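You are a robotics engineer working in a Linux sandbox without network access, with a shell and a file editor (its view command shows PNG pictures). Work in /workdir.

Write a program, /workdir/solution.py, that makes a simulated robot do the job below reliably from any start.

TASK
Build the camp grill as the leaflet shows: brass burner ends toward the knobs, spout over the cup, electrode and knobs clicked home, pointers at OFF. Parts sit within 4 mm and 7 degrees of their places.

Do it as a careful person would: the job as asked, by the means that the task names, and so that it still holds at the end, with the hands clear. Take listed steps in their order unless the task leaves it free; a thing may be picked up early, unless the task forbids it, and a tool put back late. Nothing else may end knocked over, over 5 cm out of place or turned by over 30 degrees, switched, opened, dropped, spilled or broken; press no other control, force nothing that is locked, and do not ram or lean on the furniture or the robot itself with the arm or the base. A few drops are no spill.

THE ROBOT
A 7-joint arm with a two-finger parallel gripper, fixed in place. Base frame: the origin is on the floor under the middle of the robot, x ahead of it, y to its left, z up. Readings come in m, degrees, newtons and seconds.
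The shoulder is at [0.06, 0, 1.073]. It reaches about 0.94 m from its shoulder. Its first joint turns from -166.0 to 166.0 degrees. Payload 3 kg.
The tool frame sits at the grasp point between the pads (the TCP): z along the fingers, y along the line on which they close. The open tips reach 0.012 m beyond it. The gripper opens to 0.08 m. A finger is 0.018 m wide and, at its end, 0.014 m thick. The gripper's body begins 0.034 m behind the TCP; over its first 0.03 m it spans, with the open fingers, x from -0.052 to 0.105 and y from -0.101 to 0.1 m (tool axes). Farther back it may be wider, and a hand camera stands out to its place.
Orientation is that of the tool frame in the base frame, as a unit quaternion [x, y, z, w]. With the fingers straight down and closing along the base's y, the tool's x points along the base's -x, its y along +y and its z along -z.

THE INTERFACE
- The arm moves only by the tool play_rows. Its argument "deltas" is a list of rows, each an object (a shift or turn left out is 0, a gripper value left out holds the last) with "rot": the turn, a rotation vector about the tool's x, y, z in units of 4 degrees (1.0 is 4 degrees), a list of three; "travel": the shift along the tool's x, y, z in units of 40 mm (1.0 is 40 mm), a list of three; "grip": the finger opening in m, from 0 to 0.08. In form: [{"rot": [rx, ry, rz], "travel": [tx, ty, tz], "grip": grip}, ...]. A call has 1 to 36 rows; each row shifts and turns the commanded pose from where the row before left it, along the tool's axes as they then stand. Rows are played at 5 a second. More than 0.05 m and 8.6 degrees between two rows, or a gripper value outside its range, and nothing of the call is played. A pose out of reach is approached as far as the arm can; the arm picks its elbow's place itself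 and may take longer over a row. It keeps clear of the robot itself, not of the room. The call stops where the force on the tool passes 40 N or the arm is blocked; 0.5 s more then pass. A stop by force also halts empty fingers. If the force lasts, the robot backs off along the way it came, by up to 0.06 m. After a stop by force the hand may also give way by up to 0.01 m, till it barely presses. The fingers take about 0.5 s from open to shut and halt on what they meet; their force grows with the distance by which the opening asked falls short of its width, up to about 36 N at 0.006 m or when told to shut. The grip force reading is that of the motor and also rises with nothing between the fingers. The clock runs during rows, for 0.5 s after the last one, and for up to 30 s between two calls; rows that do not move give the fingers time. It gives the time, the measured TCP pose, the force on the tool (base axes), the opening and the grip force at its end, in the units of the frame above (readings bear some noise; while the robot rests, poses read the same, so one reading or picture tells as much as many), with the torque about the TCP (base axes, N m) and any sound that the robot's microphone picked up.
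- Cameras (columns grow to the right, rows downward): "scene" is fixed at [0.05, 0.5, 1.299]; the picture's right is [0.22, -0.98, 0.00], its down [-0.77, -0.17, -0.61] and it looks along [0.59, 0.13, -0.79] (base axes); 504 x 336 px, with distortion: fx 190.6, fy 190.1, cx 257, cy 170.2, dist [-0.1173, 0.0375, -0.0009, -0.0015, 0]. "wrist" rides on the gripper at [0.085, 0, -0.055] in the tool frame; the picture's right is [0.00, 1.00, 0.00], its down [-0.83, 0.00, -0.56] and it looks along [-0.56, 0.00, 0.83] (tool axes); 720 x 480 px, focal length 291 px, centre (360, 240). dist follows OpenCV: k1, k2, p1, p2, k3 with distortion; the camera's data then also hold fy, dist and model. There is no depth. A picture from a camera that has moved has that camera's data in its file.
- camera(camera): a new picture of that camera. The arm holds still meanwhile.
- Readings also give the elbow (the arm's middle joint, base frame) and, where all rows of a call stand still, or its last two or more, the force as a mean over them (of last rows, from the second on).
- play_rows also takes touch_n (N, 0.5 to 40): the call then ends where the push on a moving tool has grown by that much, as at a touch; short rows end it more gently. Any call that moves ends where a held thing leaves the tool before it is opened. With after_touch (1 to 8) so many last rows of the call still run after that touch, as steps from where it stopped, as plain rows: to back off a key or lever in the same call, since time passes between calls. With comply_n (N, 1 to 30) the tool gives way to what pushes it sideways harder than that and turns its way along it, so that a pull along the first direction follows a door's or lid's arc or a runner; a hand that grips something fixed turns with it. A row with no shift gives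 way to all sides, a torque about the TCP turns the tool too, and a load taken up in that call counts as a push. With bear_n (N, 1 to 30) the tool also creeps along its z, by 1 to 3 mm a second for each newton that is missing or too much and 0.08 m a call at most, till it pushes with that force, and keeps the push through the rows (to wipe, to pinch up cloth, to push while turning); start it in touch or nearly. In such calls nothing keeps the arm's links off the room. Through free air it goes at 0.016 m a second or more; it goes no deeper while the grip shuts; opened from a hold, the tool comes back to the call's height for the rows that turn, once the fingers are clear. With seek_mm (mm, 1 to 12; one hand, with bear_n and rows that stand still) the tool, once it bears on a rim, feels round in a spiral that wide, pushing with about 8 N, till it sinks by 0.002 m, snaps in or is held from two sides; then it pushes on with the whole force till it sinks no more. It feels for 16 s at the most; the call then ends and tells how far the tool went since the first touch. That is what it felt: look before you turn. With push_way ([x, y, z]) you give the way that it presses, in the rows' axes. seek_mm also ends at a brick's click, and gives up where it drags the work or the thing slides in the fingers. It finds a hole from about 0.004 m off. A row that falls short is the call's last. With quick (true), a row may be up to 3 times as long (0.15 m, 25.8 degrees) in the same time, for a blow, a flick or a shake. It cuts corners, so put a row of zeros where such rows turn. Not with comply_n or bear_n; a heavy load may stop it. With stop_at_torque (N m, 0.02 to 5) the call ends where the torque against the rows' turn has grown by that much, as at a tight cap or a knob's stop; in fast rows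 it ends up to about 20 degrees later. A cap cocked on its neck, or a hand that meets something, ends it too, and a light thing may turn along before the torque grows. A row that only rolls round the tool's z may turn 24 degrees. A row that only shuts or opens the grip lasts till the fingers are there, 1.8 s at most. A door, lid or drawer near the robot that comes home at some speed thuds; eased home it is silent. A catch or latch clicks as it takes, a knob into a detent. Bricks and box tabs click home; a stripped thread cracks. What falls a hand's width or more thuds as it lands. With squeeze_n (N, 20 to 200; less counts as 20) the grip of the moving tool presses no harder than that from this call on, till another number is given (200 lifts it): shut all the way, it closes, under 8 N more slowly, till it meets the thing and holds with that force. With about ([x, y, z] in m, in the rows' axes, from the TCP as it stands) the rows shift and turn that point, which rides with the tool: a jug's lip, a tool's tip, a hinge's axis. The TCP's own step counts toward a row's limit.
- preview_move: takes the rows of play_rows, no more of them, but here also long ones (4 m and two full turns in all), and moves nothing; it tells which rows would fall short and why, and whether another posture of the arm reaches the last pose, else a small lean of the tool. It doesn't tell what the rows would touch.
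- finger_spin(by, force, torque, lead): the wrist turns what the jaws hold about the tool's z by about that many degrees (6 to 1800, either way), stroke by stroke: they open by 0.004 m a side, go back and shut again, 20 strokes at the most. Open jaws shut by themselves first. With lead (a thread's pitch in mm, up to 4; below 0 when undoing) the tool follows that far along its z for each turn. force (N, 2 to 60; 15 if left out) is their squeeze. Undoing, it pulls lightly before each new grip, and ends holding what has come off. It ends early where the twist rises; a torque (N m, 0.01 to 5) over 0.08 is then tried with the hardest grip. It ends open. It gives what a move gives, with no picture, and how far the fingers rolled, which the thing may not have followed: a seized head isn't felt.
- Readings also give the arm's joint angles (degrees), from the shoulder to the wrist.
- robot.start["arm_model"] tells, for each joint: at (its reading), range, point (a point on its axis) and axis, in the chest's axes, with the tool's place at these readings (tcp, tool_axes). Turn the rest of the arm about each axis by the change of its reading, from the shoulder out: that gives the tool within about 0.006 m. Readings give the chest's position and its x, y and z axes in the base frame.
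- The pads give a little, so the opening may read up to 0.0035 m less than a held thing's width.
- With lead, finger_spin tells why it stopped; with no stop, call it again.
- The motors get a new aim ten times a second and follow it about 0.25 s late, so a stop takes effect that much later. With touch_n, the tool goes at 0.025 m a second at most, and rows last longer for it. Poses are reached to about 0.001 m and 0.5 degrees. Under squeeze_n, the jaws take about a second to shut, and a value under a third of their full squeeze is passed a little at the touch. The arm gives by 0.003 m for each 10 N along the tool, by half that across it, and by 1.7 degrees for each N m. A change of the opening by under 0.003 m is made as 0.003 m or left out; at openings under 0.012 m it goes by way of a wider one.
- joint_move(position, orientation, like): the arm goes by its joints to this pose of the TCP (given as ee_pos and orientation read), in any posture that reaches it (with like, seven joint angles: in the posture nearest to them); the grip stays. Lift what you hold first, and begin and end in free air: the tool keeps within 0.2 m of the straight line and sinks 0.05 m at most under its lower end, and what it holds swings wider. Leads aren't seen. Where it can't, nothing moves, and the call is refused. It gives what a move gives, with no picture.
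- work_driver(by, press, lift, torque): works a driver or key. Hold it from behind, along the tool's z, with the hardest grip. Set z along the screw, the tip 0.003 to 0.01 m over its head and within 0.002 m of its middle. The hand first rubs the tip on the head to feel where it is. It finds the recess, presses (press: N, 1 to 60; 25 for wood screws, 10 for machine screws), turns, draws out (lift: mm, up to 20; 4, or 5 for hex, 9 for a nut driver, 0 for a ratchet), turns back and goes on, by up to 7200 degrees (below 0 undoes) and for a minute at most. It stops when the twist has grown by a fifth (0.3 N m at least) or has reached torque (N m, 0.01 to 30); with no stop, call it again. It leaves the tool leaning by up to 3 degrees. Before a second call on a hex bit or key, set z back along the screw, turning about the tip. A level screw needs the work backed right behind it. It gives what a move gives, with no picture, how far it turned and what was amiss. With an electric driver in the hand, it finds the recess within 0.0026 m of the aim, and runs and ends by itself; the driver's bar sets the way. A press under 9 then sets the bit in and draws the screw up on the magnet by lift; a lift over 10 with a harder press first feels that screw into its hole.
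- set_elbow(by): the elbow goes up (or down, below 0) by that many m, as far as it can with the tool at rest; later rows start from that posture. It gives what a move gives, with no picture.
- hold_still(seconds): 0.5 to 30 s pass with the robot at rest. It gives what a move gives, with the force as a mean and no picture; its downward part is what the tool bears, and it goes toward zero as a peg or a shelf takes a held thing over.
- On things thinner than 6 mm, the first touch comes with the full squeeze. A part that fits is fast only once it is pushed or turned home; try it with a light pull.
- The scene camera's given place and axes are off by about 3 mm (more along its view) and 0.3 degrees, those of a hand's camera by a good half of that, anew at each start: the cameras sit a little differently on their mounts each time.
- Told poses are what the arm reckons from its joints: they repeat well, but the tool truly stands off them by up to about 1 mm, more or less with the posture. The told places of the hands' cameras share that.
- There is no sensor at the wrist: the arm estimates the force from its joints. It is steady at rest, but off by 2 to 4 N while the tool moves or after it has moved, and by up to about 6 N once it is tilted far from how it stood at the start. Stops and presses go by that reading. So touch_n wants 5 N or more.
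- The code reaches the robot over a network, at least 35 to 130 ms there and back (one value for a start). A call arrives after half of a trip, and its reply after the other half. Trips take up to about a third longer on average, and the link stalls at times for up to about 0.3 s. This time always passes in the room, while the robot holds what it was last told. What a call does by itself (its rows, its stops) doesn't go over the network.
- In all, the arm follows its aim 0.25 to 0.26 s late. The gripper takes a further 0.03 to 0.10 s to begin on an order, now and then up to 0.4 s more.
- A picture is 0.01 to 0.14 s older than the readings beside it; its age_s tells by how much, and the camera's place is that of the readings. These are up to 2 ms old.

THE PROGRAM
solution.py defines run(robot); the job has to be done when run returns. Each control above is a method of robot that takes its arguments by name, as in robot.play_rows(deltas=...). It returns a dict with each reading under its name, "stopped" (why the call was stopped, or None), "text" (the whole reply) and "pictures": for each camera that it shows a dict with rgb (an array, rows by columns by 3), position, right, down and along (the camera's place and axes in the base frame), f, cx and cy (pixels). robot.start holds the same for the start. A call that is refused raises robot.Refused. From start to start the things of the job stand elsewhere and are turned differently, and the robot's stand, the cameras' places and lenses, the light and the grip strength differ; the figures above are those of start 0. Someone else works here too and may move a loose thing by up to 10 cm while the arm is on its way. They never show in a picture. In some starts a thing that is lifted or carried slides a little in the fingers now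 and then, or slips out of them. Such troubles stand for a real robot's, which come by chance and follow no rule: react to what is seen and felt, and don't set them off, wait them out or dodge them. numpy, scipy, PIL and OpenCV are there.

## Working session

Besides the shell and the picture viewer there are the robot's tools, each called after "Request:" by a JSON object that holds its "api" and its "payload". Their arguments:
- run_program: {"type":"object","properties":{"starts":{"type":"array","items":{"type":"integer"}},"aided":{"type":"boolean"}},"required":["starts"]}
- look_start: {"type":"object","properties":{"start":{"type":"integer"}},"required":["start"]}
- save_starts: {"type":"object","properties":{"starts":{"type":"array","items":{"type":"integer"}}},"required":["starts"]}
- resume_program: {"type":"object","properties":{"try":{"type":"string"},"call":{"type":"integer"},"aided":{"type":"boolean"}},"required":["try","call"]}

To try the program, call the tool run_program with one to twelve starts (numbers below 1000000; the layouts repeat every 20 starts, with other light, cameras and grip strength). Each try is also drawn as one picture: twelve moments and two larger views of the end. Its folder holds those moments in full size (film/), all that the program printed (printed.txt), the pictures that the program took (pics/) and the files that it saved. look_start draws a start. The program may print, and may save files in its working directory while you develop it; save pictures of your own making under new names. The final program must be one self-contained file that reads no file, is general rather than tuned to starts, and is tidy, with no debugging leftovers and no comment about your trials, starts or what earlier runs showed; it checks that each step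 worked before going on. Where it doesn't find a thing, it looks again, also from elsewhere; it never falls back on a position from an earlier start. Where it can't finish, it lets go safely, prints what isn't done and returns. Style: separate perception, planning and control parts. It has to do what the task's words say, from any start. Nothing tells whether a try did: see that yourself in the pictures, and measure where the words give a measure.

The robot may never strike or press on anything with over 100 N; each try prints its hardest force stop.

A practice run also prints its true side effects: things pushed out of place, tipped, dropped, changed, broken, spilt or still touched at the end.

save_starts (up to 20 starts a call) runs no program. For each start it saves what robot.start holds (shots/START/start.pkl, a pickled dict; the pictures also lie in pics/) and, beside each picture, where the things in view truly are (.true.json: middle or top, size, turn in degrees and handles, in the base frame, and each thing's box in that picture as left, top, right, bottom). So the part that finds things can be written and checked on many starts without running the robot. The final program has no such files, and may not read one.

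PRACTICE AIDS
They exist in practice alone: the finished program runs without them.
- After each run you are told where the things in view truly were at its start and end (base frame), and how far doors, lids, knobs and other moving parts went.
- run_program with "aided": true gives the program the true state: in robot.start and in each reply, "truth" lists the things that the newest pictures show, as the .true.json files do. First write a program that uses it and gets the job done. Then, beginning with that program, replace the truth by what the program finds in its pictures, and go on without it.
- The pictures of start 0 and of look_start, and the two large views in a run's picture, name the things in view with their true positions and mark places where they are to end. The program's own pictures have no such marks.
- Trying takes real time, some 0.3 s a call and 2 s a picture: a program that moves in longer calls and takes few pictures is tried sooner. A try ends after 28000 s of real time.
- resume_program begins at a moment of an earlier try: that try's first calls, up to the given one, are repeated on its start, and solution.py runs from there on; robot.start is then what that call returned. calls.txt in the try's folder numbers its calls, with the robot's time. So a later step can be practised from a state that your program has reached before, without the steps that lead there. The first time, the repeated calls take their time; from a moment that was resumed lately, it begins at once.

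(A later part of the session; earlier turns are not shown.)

View /workdir/tmp/a.png

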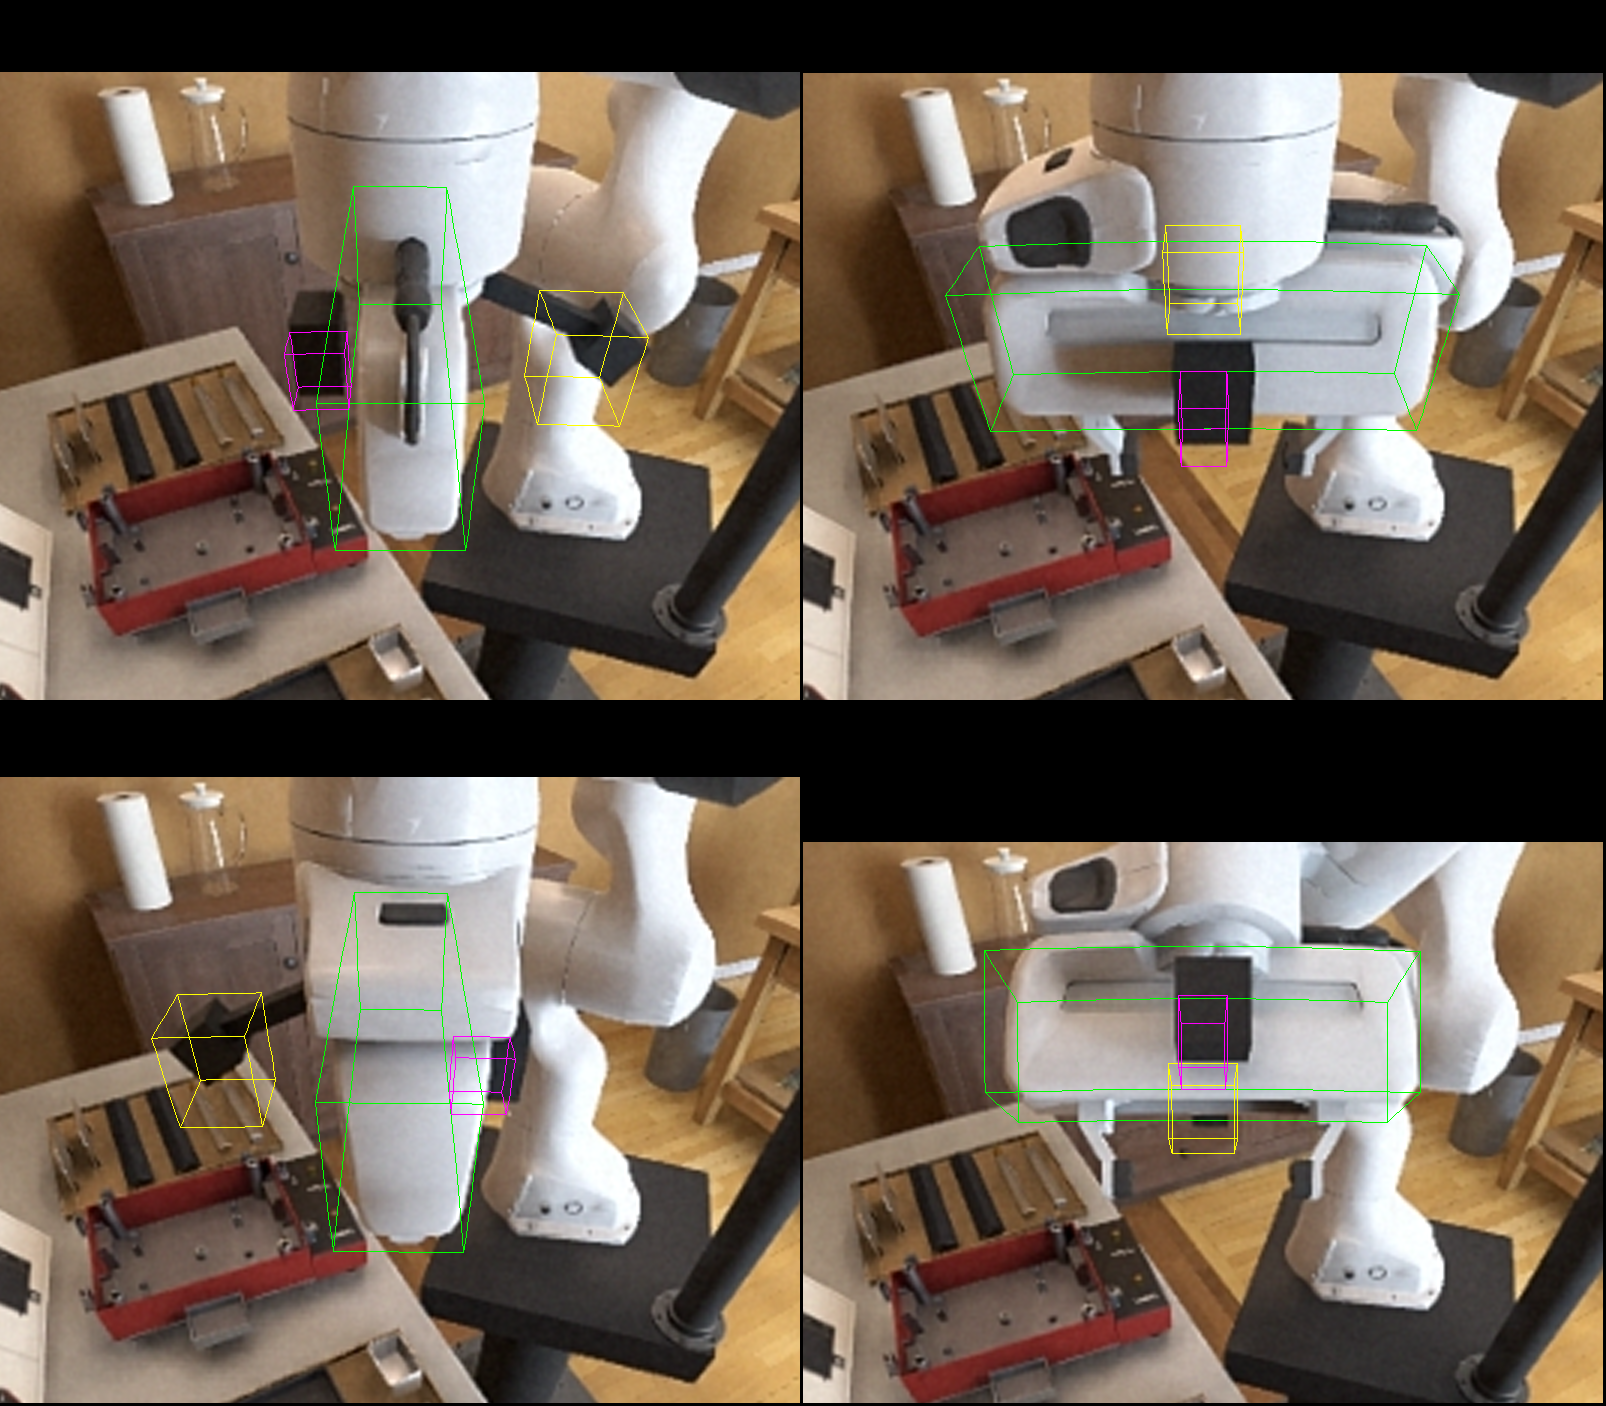

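```bash
cd /workdir; ls; ls src dev runs shots; wc -l src/*.py dev/*.py; cat src/00_head.py src/10_geometry.py
```

```text
dev
pics
runs
shots
solution.py
src
start0
tmp
dev:
base.py
e1.py
e2.py
e3.py
lib.py
lm.py
mm.py
rect.py
tools.py

runs:
002_start1
003_start2
004_start16
005_start7
006_start8
008_start8

shots:
0
1
10
11
12
13
14
15
16
17
18
19
2
20
22
24
27
29
3
37
4
40
42
44
47
49
5
57
6
7
8
9

src:
00_head.py
10_geometry.py
20_models.py
30_fit.py
50_kinematics.py
   10 src/00_head.py
  164 src/10_geometry.py
  143 src/20_models.py
  130 src/30_fit.py
   77 src/50_kinematics.py
   82 dev/base.py
   13 dev/e1.py
   27 dev/e2.py
   30 dev/e3.py
   11 dev/lib.py
   19 dev/lm.py
   13 dev/mm.py
   30 dev/rect.py
   95 dev/tools.py
  844 total
"""Builds the camp grill with the wrist camera's help.

Order of work, as on the leaflet: electrode, burners, flame shields, grease cup,
knobs, cooking plate, wind guards.
"""

import cv2
import numpy as np
from scipy.spatial import ConvexHull
from scipy.spatial.transform import Rotation
# ----------------------------------------------------------------------------
# Geometry: poses are 4 x 4 matrices, lengths are in mm and angles in degrees
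# ----------------------------------------------------------------------------

UP = np.array([0.0, 0.0, 1.0])


def unit(v):
    v = np.asarray(v, float)
    return v / np.maximum(np.linalg.norm(v, axis=-1, keepdims=True), 1e-12)


def frame(rotation=None, position=(0, 0, 0)):
    pose = np.eye(4)
    if rotation is not None:
        pose[:3, :3] = rotation
    pose[:3, 3] = position
    return pose


def shift(x=0.0, y=0.0, z=0.0):
    return frame(None, (x, y, z))


def turn(x=0.0, y=0.0, z=0.0):
    """The turn by a rotation vector."""
    return frame(cv2.Rodrigues(np.radians([x, y, z]).astype(float))[0])


def planar(x, y, z, yaw):
    return shift(x, y, z) @ turn(z=yaw)


def inverse(pose):
    return frame(pose[:3, :3].T, -pose[:3, :3].T @ pose[:3, 3])


def apply(pose, points):
    return np.asarray(points, float) @ pose[:3, :3].T + pose[:3, 3]


def rotation_vector(pose):
    return np.degrees(Rotation.from_matrix(pose[:3, :3]).as_rotvec())


def from_twist(twist):
    return shift(*twist[:3]) @ turn(*twist[3:])


def to_twist(pose):
    return np.r_[pose[:3, 3], rotation_vector(pose)]


def yaw_of(pose):
    return np.degrees(np.arctan2(pose[1, 0], pose[0, 0]))


def tilt_of(pose):
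    return np.degrees(np.arccos(np.clip(pose[2, 2], -1, 1)))


def wrap(angle):
    return (angle + 180.0) % 360.0 - 180.0


def gap(a, b):
    """Distance and angle between two poses."""
    twist = to_twist(inverse(a) @ b)
    return np.linalg.norm(twist[:3]), np.linalg.norm(twist[3:])


def blend(a, b, share):
    between = a @ turn(*(share * rotation_vector(inverse(a) @ b)))
    between[:3, 3] = a[:3, 3] + share * (b[:3, 3] - a[:3, 3])
    return between


def raised(pose, height):
    return shift(z=height) @ pose


class Shape:
    """A rigid thing: convex solids that hide, and edges that show in pictures."""

    def __init__(self, spacing):
        self.spacing = spacing
        self.planes, self.corners, self.rods = [], [], []
        self.points = np.zeros((0, 3))
        self.tangents = np.zeros((0, 3))
        self.edge_ids = np.zeros(0, int)

    def _add_edge(self, points, tangents):
        number = self.edge_ids.max(initial=-1) + 1
        self.points = np.vstack([self.points, points])
        self.tangents = np.vstack([self.tangents, np.broadcast_to(tangents, points.shape)])
        self.edge_ids = np.r_[self.edge_ids, np.full(len(points), number)]

    def line(self, *corners):
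        corners = np.array(corners, float)
        for a, b in zip(corners[:-1], corners[1:]):
            count = max(2, round(np.linalg.norm(b - a) / self.spacing))
            share = (np.arange(count)[:, None] + 0.7) / (count + 0.4)
            self._add_edge(a + share * (b - a), unit(b - a))

    def loop(self, *corners):
        self.line(*corners, corners[0])

    def rectangle(self, xs, ys, z):
        self.loop((xs[0], ys[0], z), (xs[1], ys[0], z), (xs[1], ys[1], z), (xs[0], ys[1], z))

    def circle(self, x, y, z, radius):
        count = max(12, 2 * round(np.pi * radius / self.spacing))
        angle = (np.arange(count) + 0.5) * 2 * np.pi / count
        cos, sin = np.cos(angle), np.sin(angle)
        self._add_edge(np.c_[x + radius * cos, y + radius * sin, z + 0 * cos],
                       np.c_[-sin, cos, 0 * cos])

    def solid(self, corners):
        corners = np.array(corners, float)
        self.planes.append(np.unique(ConvexHull(corners).equations.round(5), axis=0))
        self.corners.append(corners)

    def block(self, xs, ys, zs):
        self.solid([(x, y, z) for x in xs for y in ys for z in zs])

    def rod(self, x, y, zs, radius, outline=True):
        """An upright cylinder; its outline depends on where it is seen from."""
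        angle = np.arange(12) * np.pi / 6
        self.solid([(x + radius * np.cos(a), y + radius * np.sin(a), z) for a in angle for z in zs])
        if outline:
            self.rods.append((x, y, zs, radius))

    def edges_from(self, eye):
        """Edge points and their tangents, with the rods' outlines as seen from eye."""
        points, tangents = [self.points], [self.tangents]
        for x, y, zs, radius in self.rods:
            count = max(3, round((zs[1] - zs[0]) / self.spacing))
            z = zs[0] + (np.arange(count) + 1) / (count + 1) * (zs[1] - zs[0])
            distance = np.hypot(eye[0] - x, eye[1] - y)
            if distance < 1.5 * radius:
                continue
            for side in (-1, 1):
                angle = np.arctan2(eye[1] - y, eye[0] - x) + side * np.arccos(radius / distance)
                points.append(np.c_[x + radius * np.cos(angle) + 0 * z, y + radius * np.sin(angle) + 0 * z, z])
                tangents.append(np.tile(UP, (count, 1)))
        return np.vstack(points), np.vstack(tangents)

    def hides(self, eye, points, margin=-0.25):
        """Which points lie behind the solids, grown by margin, as seen from eye."""
        hidden = np.zeros(len(points), bool)
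        rays = (points - eye).astype(np.float32)
        for planes in self.planes:
            room = (margin - planes[:, 3] - planes[:, :3] @ eye).astype(np.float32)[:, None]
            rate = planes[:, :3].astype(np.float32) @ rays.T
            rate[rate == 0] = 1e-9
            share = room / rate
            enter = np.where(rate < 0, share, 0).max(0)
            leave = np.where(rate > 0, share, 1).min(0)
            hidden |= np.maximum(enter, 0) < np.minimum(leave, 1)
        return hidden

    def distance(self, points):
        """A lower bound of each point's distance from the solids; below zero inside."""
        return np.min([(planes[:, :3] @ points.T + planes[:, 3:]).max(0) for planes in self.planes], 0)
```

```bash
cd /workdir; cat src/20_models.py src/30_fit.py src/50_kinematics.py
```

```text
# ----------------------------------------------------------------------------
# Models: each part has its origin in the middle of its underside
# ----------------------------------------------------------------------------

SIDES = (-1, 1)
POSTS = [(95 * end, 78 * side) for end in SIDES for side in SIDES]
POST_TOP = 82


def finger_shape(opening):
    """Both fingers in the tool frame."""
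    shape = Shape(1.5)
    for side in SIDES:
        y = opening / 2
        shape.block((-10, 10), (side * (y - 1), side * (y + 15)), (-12, 13))
        shape.solid([(x, side * (y + dy), z) for x in (-12, 12) for dy, z in ((6, -8), (18, -8), (0, -45), (28, -45), (28, -28))])
    return shape


def firebox_shape():
    """x points to the knobs, y away from the cup holder; z is zero on the table."""
    shape = Shape(4)
    shape.rectangle((-119.9, 119.9), (-89.85, 89.85), 73.9)
    shape.rectangle((-117.1, 117.1), (-87.1, 87.1), 73.9)
    shape.rectangle((-117, 117), (-87, 87), 20.3)
    shape.line((120, -89.85, 59), (190, -89.85, 59), (190, 89.85, 59), (120, 89.85, 59))
    shape.line((-32, -94.5, 44.5), (-32, -141.5, 44.5), (32, -141.5, 44.5), (32, -94.5, 44.5), (-32, -94.5, 44.5))
    shape.block((-120, 120), (-90, 90), (16, 20))
    shape.block((120, 190), (-90, 90), (16, 59))
    shape.block((-32, 32), (-141.5, -94.5), (25, 29))
    shape.rod(0, 0, (20, 32), 7.4)
    shape.spacing = 2
    shape.circle(0, 0, 31.8, 7.35)
    shape.circle(0, 0, 31.8, 3.45)
    for x, y in POSTS:
        shape.rod(x, y, (20, POST_TOP), 8)
        shape.circle(x, y, 81.1, 8)
        shape.circle(x, y, 80.7, 4.2)
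    shape.spacing = 4
    for side in SIDES:
        shape.block((-120, 120), (87 * side, 90 * side), (20, 74))
        shape.block((117 * side, 120 * side), (-90, 90), (20, 74))
        shape.block((29 * side, 32 * side), (-141.5, -94.5), (29, 44))
        shape.block((-32, 32), (-118 + 21 * side, -118 + 23.5 * side), (29, 44))
        shape.block((161.3, 168.7), (42 * side, 48 * side), (59, 74.5))
        shape.rectangle((161.8, 168.2), (42.5 * side, 47.5 * side), 74.5)
        shape.block((83.5 * side, 98 * side), (93, 102), (55, 82))
        for end in SIDES:
            shape.block((123 * end, 132 * end), (54 * side, 68.5 * side), (55, 82))
            shape.block((101.3 * end, 117 * end), (22.5 * side, 67.5 * side), (20, 52))
            shape.line((101.4 * end, 22.5 * side, 51.6), (101.4 * end, 67.5 * side, 51.6))
            shape.line((116.8 * end, 26 * side, 52), (116.8 * end, 64 * side, 52))
            for y in (45 + 20.5 * end, 45 + 22.5 * end):
                shape.block((104.5 * side, 117 * side), (y - 1, y + 1), (52, 61))
                shape.block((104.5 * side, 117 * side), (-y - 1, -y + 1), (52, 61))
        for x in (-75, 55):
            shape.block((x - 5, x + 5), (32 * side, 58 * side), (20, 28.5))
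            for end in SIDES:
                shape.line((x + 4.7 * end, 34 * side, 28.4), (x + 4.7 * end, 56 * side, 28.4))
                shape.block((x - 5, x + 5), (45 * side + 11 * end, 45 * side + 13.5 * end), (28, 39))
    return shape


def electrode_shape():
    shape = Shape(1.5)
    shape.rod(0, 0, (0, 9), 2.4)
    shape.rod(0, 0, (9, 37), 6.5)
    shape.rod(0, 0, (37, 44), 1.0, outline=False)
    shape.circle(0, 0, 0.2, 2.3)
    shape.circle(0, 0, 9.3, 6.3)
    shape.circle(0, 0, 36.6, 6.3)
    return shape


def burner_shape():
    """The brass end points along x."""
    shape = Shape(4)
    shape.block((-100, 75), (-10, 10), (0, 16))
    shape.rectangle((-99.4, 74.6), (-9.4, 9.4), 15.4)
    shape.spacing = 2
    angle = np.arange(12) * np.pi / 6
    shape.solid([(x, 7.5 * np.cos(a), 8 + 7.5 * np.sin(a)) for a in angle for x in (75, 100)])
    return shape


def shield_shape():
    shape = Shape(4)
    profile = [(-20, 0), (-20, 10), (0, 19), (20, 10), (20, 0)]
    shape.solid([(x, y, z) for x in (-115.5, 115.5) for y, z in profile])
    for y, z in profile:
        shape.line((-115.5, y, z), (115.5, y, z))
    shape.spacing = 2
    for end in SIDES:
        shape.line(*[(115.5 * end, y, z) for y, z in profile[1:-1]])
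    return shape


def cup_shape():
    shape = Shape(2)
    for side in SIDES:
        shape.block((-25, 25), (18.5 * side, 20 * side), (0, 36))
        shape.block((26.5 * side, 28 * side), (-17, 17), (0, 36))
        for inset in (0, 1.5):
            shape.line((-23, (20 - inset) * side, 35.7), (23, (20 - inset) * side, 35.7))
            shape.line(((28 - inset) * side, -15, 35.7), ((28 - inset) * side, 15, 35.7))
    return shape


def knob_shape():
    """The orange pointer lies along -x."""
    shape = Shape(1.5)
    shape.rod(0, 0, (0, 15), 16.5)
    shape.circle(0, 0, 0.3, 16.3)
    shape.circle(0, 0, 14.5, 16.3)
    shape.block((-16, 16), (-5.5, 5.5), (15, 27.5))
    shape.rectangle((-15.6, 15.6), (-5.2, 5.2), 27)
    shape.rectangle((-16, -2), (-2.3, 2.3), 28)
    return shape


def plate_shape():
    """The spout points along -y; the origin is level with the ends of the four pins."""
    shape = Shape(4)
    shape.block((-118, 118), (-88, 88), (8, 12))
    shape.block((-12, 12), (-104, -88), (8, 12))
    shape.block((-118, 118), (84, 88), (12, 30))
    shape.line((-12, -88, 12), (-12, -104, 12), (12, -104, 12), (12, -88, 12))
    for side in SIDES:
        shape.block((114 * side, 118 * side), (-88, 88), (12, 30))
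        shape.block((12 * side, 118 * side), (-88, -84), (12, 30))
        for x, y, z in ((118, 88, 30), (114, 84, 30), (114, 84, 12), (118, 88, 8)):
            shape.line((0, y, z), (x * side, y, z), (x * side, -y, z), (12 * side, -y, z))
    return shape


def guard_shape(length):
    shape = Shape(3)
    half = length / 2
    profile = [(-half, 0), (-half, 52), (16 - half, 68), (half - 16, 68), (half, 52), (half, 0)]
    shape.solid([(x, y, z) for y in (-1.5, 1.5) for x, z in profile])
    for side in SIDES:
        shape.loop(*[(x, 1.5 * side, z) for x, z in profile])
    return shape
# ----------------------------------------------------------------------------
# Perception: fitting the models' edges to pictures
# ----------------------------------------------------------------------------

NOMINAL_MOUNT = frame(unit([[0, 1, 0], [-0.827, 0, -0.5623], [-0.5623, 0, 0.827]]).T, (85, 0, -55))


class View:
    """A wrist picture with the tool's pose and the finger opening that go with it."""

    def __init__(self, picture, tool, opening, mount):
        self.rgb = np.asarray(picture["rgb"])
        self.focal = float(picture["f"])
        self.centre = np.array([picture["cx"], picture["cy"]], float) - 0.5
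        self.tool, self.opening, self.mount = tool, opening, mount
        self.size = np.array(self.rgb.shape[1::-1])
        self.gain = 200.0 / max(np.percentile(self.rgb[::4, ::4], 95), 20.0)
        self.image = cv2.GaussianBlur(self.rgb.astype(np.float32) * np.float32(self.gain), (0, 0), 0.6)
        self.fingers = finger_shape(opening)

    @property
    def camera(self):
        return self.tool @ self.mount

    def pixels(self, in_camera):
        return in_camera[..., :2] / np.maximum(in_camera[..., 2:], 1.0) * self.focal + self.centre

    def project(self, points):
        return self.pixels(apply(inverse(self.camera), points))

    def contains(self, pixels, border=4):
        return ((pixels > border) & (pixels < self.size - (border + 1, border + 14))).all(-1)

    def shows(self, points, others=()):
        """Which points of the base frame are in the picture, with nothing known in front."""
        shown = self.contains(self.project(points))
        for shape, pose in [(self.fingers, self.tool), *others]:
            local = inverse(pose)
            if shown.any():
                shown[shown] = ~shape.hides(apply(local, self.camera[:3, 3]), apply(local, points[shown]), 0.3)
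        return shown

    def colours(self, points):
        return sample(self.image, self.project(points)[None])[0]


def sample(image, pixels):
    return cv2.remap(image, np.ascontiguousarray(pixels, np.float32), None, cv2.INTER_LINEAR,
                     borderMode=cv2.BORDER_REPLICATE)


def visible_edges(view, shape, pose, others=()):
    """The model's edge points that the view should show: points, pixels, normals, indices."""
    to_camera = inverse(view.camera) @ pose
    eye = inverse(to_camera)[:3, 3]
    points, tangents = shape.edges_from(eye)
    pixels = view.pixels(apply(to_camera, points))
    along = view.pixels(apply(to_camera, points + tangents)) - pixels
    depth = apply(to_camera, points)[:, 2]
    keep = view.contains(pixels) & (np.linalg.norm(along, axis=1) * depth > 0.2 * view.focal)
    if shape is not view.fingers:
        keep[keep] = view.shows(apply(pose, points[keep]), others)
    keep[keep] = ~shape.hides(eye, points[keep])
    along = unit(along[keep])
    return points[keep], pixels[keep], np.c_[-along[:, 1], along[:, 0]], np.flatnonzero(keep)


def nearest_edges(view, pixels, normals, reach):
    """Along each normal, the offset in pixels of the likeliest edge, and its strength."""
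    steps = np.arange(-reach - 1.0, reach + 1.01, 0.5)
    line = pixels[:, None] + steps[None, :, None] * normals[:, None]
    along = np.c_[normals[:, 1], -normals[:, 0]][:, None]
    profile = sum(sample(view.image, line + k * along) for k in (-1.5, -0.5, 0.5, 1.5)) / 4
    slope = np.linalg.norm(profile[:, 2:] - profile[:, :-2], axis=2) / np.sqrt(3)
    left, middle, right = slope[:, :-2], slope[:, 1:-1], slope[:, 2:]
    merit = np.sqrt(middle) * np.exp(-(steps[2:-2] / reach) ** 2) * ((middle >= left) & (middle > right))
    best = np.arange(len(pixels)), merit.argmax(1)
    bend = np.minimum(left[best] - 2 * middle[best] + right[best], -1e-6)
    offset = steps[2:-2][best[1]] + np.clip(0.25 * (left[best] - right[best]) / bend, -0.25, 0.25)
    level = profile[:, 2:-2].mean(2)[best]
    return offset, np.where(merit[best] > 0, middle[best] * np.sqrt(120.0 / (level + 20.0)), 0.0)


def edge_equations(view, shape, pose, reach, others=()):
    """Weighted equations for a twist of the thing and for one of the camera."""
    points, pixels, normals, _ = visible_edges(view, shape, pose, others)
    if not len(points):
        return np.zeros((0, 6)), np.zeros((0, 6)), np.zeros(0), np.zeros(0)
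    offset, strength = nearest_edges(view, pixels, normals, reach)
    to_camera = inverse(view.camera) @ pose
    seen = apply(to_camera, points)
    slope = np.c_[normals, -(normals * seen[:, :2]).sum(1) / seen[:, 2]] * view.focal / seen[:, 2:]
    local = slope @ to_camera[:3, :3]
    by_thing = np.c_[local, np.radians(np.cross(points, local))]
    by_camera = -np.c_[slope, np.radians(np.cross(seen, slope))]
    return by_thing, by_camera, offset, np.clip((strength - 1.5) / 6.0, 0.0, 1.0)


def robust_solve(matrix, offset, weight, prior_matrix, prior_offset, scale):
    """Least squares that discounts the edges which disagree with the rest."""
    prior_normal, prior_side = prior_matrix.T @ prior_matrix, prior_matrix.T @ prior_offset
    step = np.zeros(matrix.shape[1])
    for _ in range(5):
        trust = weight / (1 + ((offset - matrix @ step) / scale) ** 2) ** 2
        normal = matrix.T @ (matrix * trust[:, None]) + prior_normal
        step = np.linalg.solve(normal, matrix.T @ (trust * offset) + prior_side)
    return step


def fit_pose(views, shape, pose, slack, reaches=(6, 4, 3, 2, 2), others=(), anchor=None):
    """Moves the pose till the model's edges lie on those of the pictures.

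    slack tells, for each of the thing's own six freedoms, how far it is likely off anchor.
    """
    anchor = pose if anchor is None else anchor
    stiffness = np.diag(1.0 / np.asarray(slack, float))
    for reach in reaches:
        parts = [edge_equations(view, shape, pose, reach, others) for view in views]
        matrix, _, offset, weight = (np.concatenate(column) for column in zip(*parts))
        home = stiffness @ to_twist(inverse(pose) @ anchor)
        pose = pose @ from_twist(robust_solve(matrix, offset, weight, stiffness, home, 0.5 * reach))
    return pose


def edge_support(views, shape, pose, others=()):
    """The share of the edges in view that the pictures confirm, and their number."""
    parts = [edge_equations(view, shape, pose, 2.5, others) for view in views]
    offset, weight = (np.concatenate([part[k] for part in parts]) for k in (2, 3))
    agreement = np.sqrt(weight) * np.exp(-(offset / 1.2) ** 2)
    return agreement.sum() / max(len(offset), 1), len(offset)
# ----------------------------------------------------------------------------
# Planning: the arm's kinematics
# ----------------------------------------------------------------------------

def tool_down(heading, pitch=0.0):
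    """Fingers down with the camera looking toward heading; pitch leans the fingers that way."""
    return turn(z=heading) @ turn(y=180 - pitch)


class Kinematics:
    """The arm as seven turning axes; works on many postures at once."""

    def __init__(self, model, chest):
        self.zero = np.array(model["at"], float)
        self.low, self.high = np.array(model["range"], float).T
        self.axes = unit(model["axis"])
        self.anchors = 1000 * (np.array(model["point"]) + chest)
        rotation = Rotation.from_matrix(np.array(model["tool_axes"]).T).as_matrix()
        self.home = frame(rotation, 1000 * (np.array(model["tcp"]) + chest))
        self.cross = np.cross(np.eye(3)[None], self.axes[:, None])

    def forward(self, joints):
        """Tool poses, and a point on each joint's axis with its direction."""
        angles = np.radians(np.atleast_2d(joints) - self.zero)
        rotation = np.tile(np.eye(3), (len(angles), 1, 1))
        position = np.zeros((len(angles), 3))
        anchors, axes = [], []
        for k in range(7):
            anchors.append(rotation @ self.anchors[k] + position)
            axes.append(rotation @ self.axes[k])
            angle = angles[:, k, None, None]
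            cross = self.cross[k]
            rotation = rotation @ (np.eye(3) + np.sin(angle) * cross + (1 - np.cos(angle)) * (cross @ cross))
            position = anchors[-1] - rotation @ self.anchors[k]
        poses = np.tile(np.eye(4), (len(angles), 1, 1))
        poses[:, :3, :3] = rotation @ self.home[:3, :3]
        poses[:, :3, 3] = rotation @ self.home[:3, 3] + position
        return poses, np.stack(anchors, 1), np.stack(axes, 1)

    def refine(self, targets, joints, steps=40, margin=3.0):
        """Joint angles for the targets near the given ones, and how far each falls short."""
        targets, joints = np.asarray(targets), np.array(joints, float)
        for step in range(steps + 1):
            poses, anchors, axes = self.forward(joints)
            swing = Rotation.from_matrix(targets[:, :3, :3] @ poses[:, :3, :3].transpose(0, 2, 1)).as_rotvec()
            error = np.c_[(targets[:, :3, 3] - poses[:, :3, 3]) / 300, swing]
            if step == steps:
                return joints, 300 * np.linalg.norm(error, axis=1)
            jacobian = np.concatenate([np.cross(axes, poses[:, None, :3, 3] - anchors) / 300, axes], 2)
            room = np.minimum(joints - self.low, self.high - joints) - margin
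            give = np.clip(room / 15, 0.05, 1.0)[:, :, None] * jacobian
            solver = give @ np.linalg.inv(jacobian.transpose(0, 2, 1) @ give + 1e-3 * np.eye(6))
            wish = np.zeros_like(joints)
            if step < steps - 10:
                wish[:, 2] = -0.3 * np.radians(joints[:, 2])
                wish += np.radians(np.clip(self.low + 25 - joints, 0, None) - np.clip(joints - self.high + 25, 0, None))
            change = wish + (solver @ (error - (wish[:, None] @ jacobian)[:, 0])[:, :, None])[:, :, 0]
            change /= np.maximum(1, np.abs(change).max(1, keepdims=True) / 0.35)
            joints = np.clip(joints + np.degrees(change), self.low + margin, self.high - margin)

    def solve(self, targets):
        """Elbow-up postures for the targets, and how far each falls short."""
        targets = np.asarray(targets)
        offset = targets[:, :3, 3] - 200 * targets[:, :3, 2] - self.anchors[0]
        seeds = np.tile([0.0, 15, 0, 115, 0, 50, 0], (len(targets), 1))
        seeds[:, 0] = np.degrees(np.arctan2(offset[:, 1], offset[:, 0]))
        heading = np.degrees(np.arctan2(-targets[:, 0, 1], targets[:, 1, 1]))
        middle = (self.low[6] + self.high[6]) / 2
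        seeds[:, 6] = np.clip(middle + wrap(seeds[:, 0] - heading - middle), self.low[6] + 5, self.high[6] - 5)
        return self.refine(targets, seeds)

    def strain(self, joints):
        """Zero for an easy posture; grows near the joints' ends and at full stretch."""
        room = np.minimum(joints - self.low, self.high - joints)
        cramped = (np.clip(1 - room / 20, 0, None) ** 2).sum(-1)
        stretched = np.clip((55 - joints[..., 3]) / 20, 0, None) ** 2
        return cramped + stretched + 0.3 * (joints[..., 2] / 60) ** 2
```

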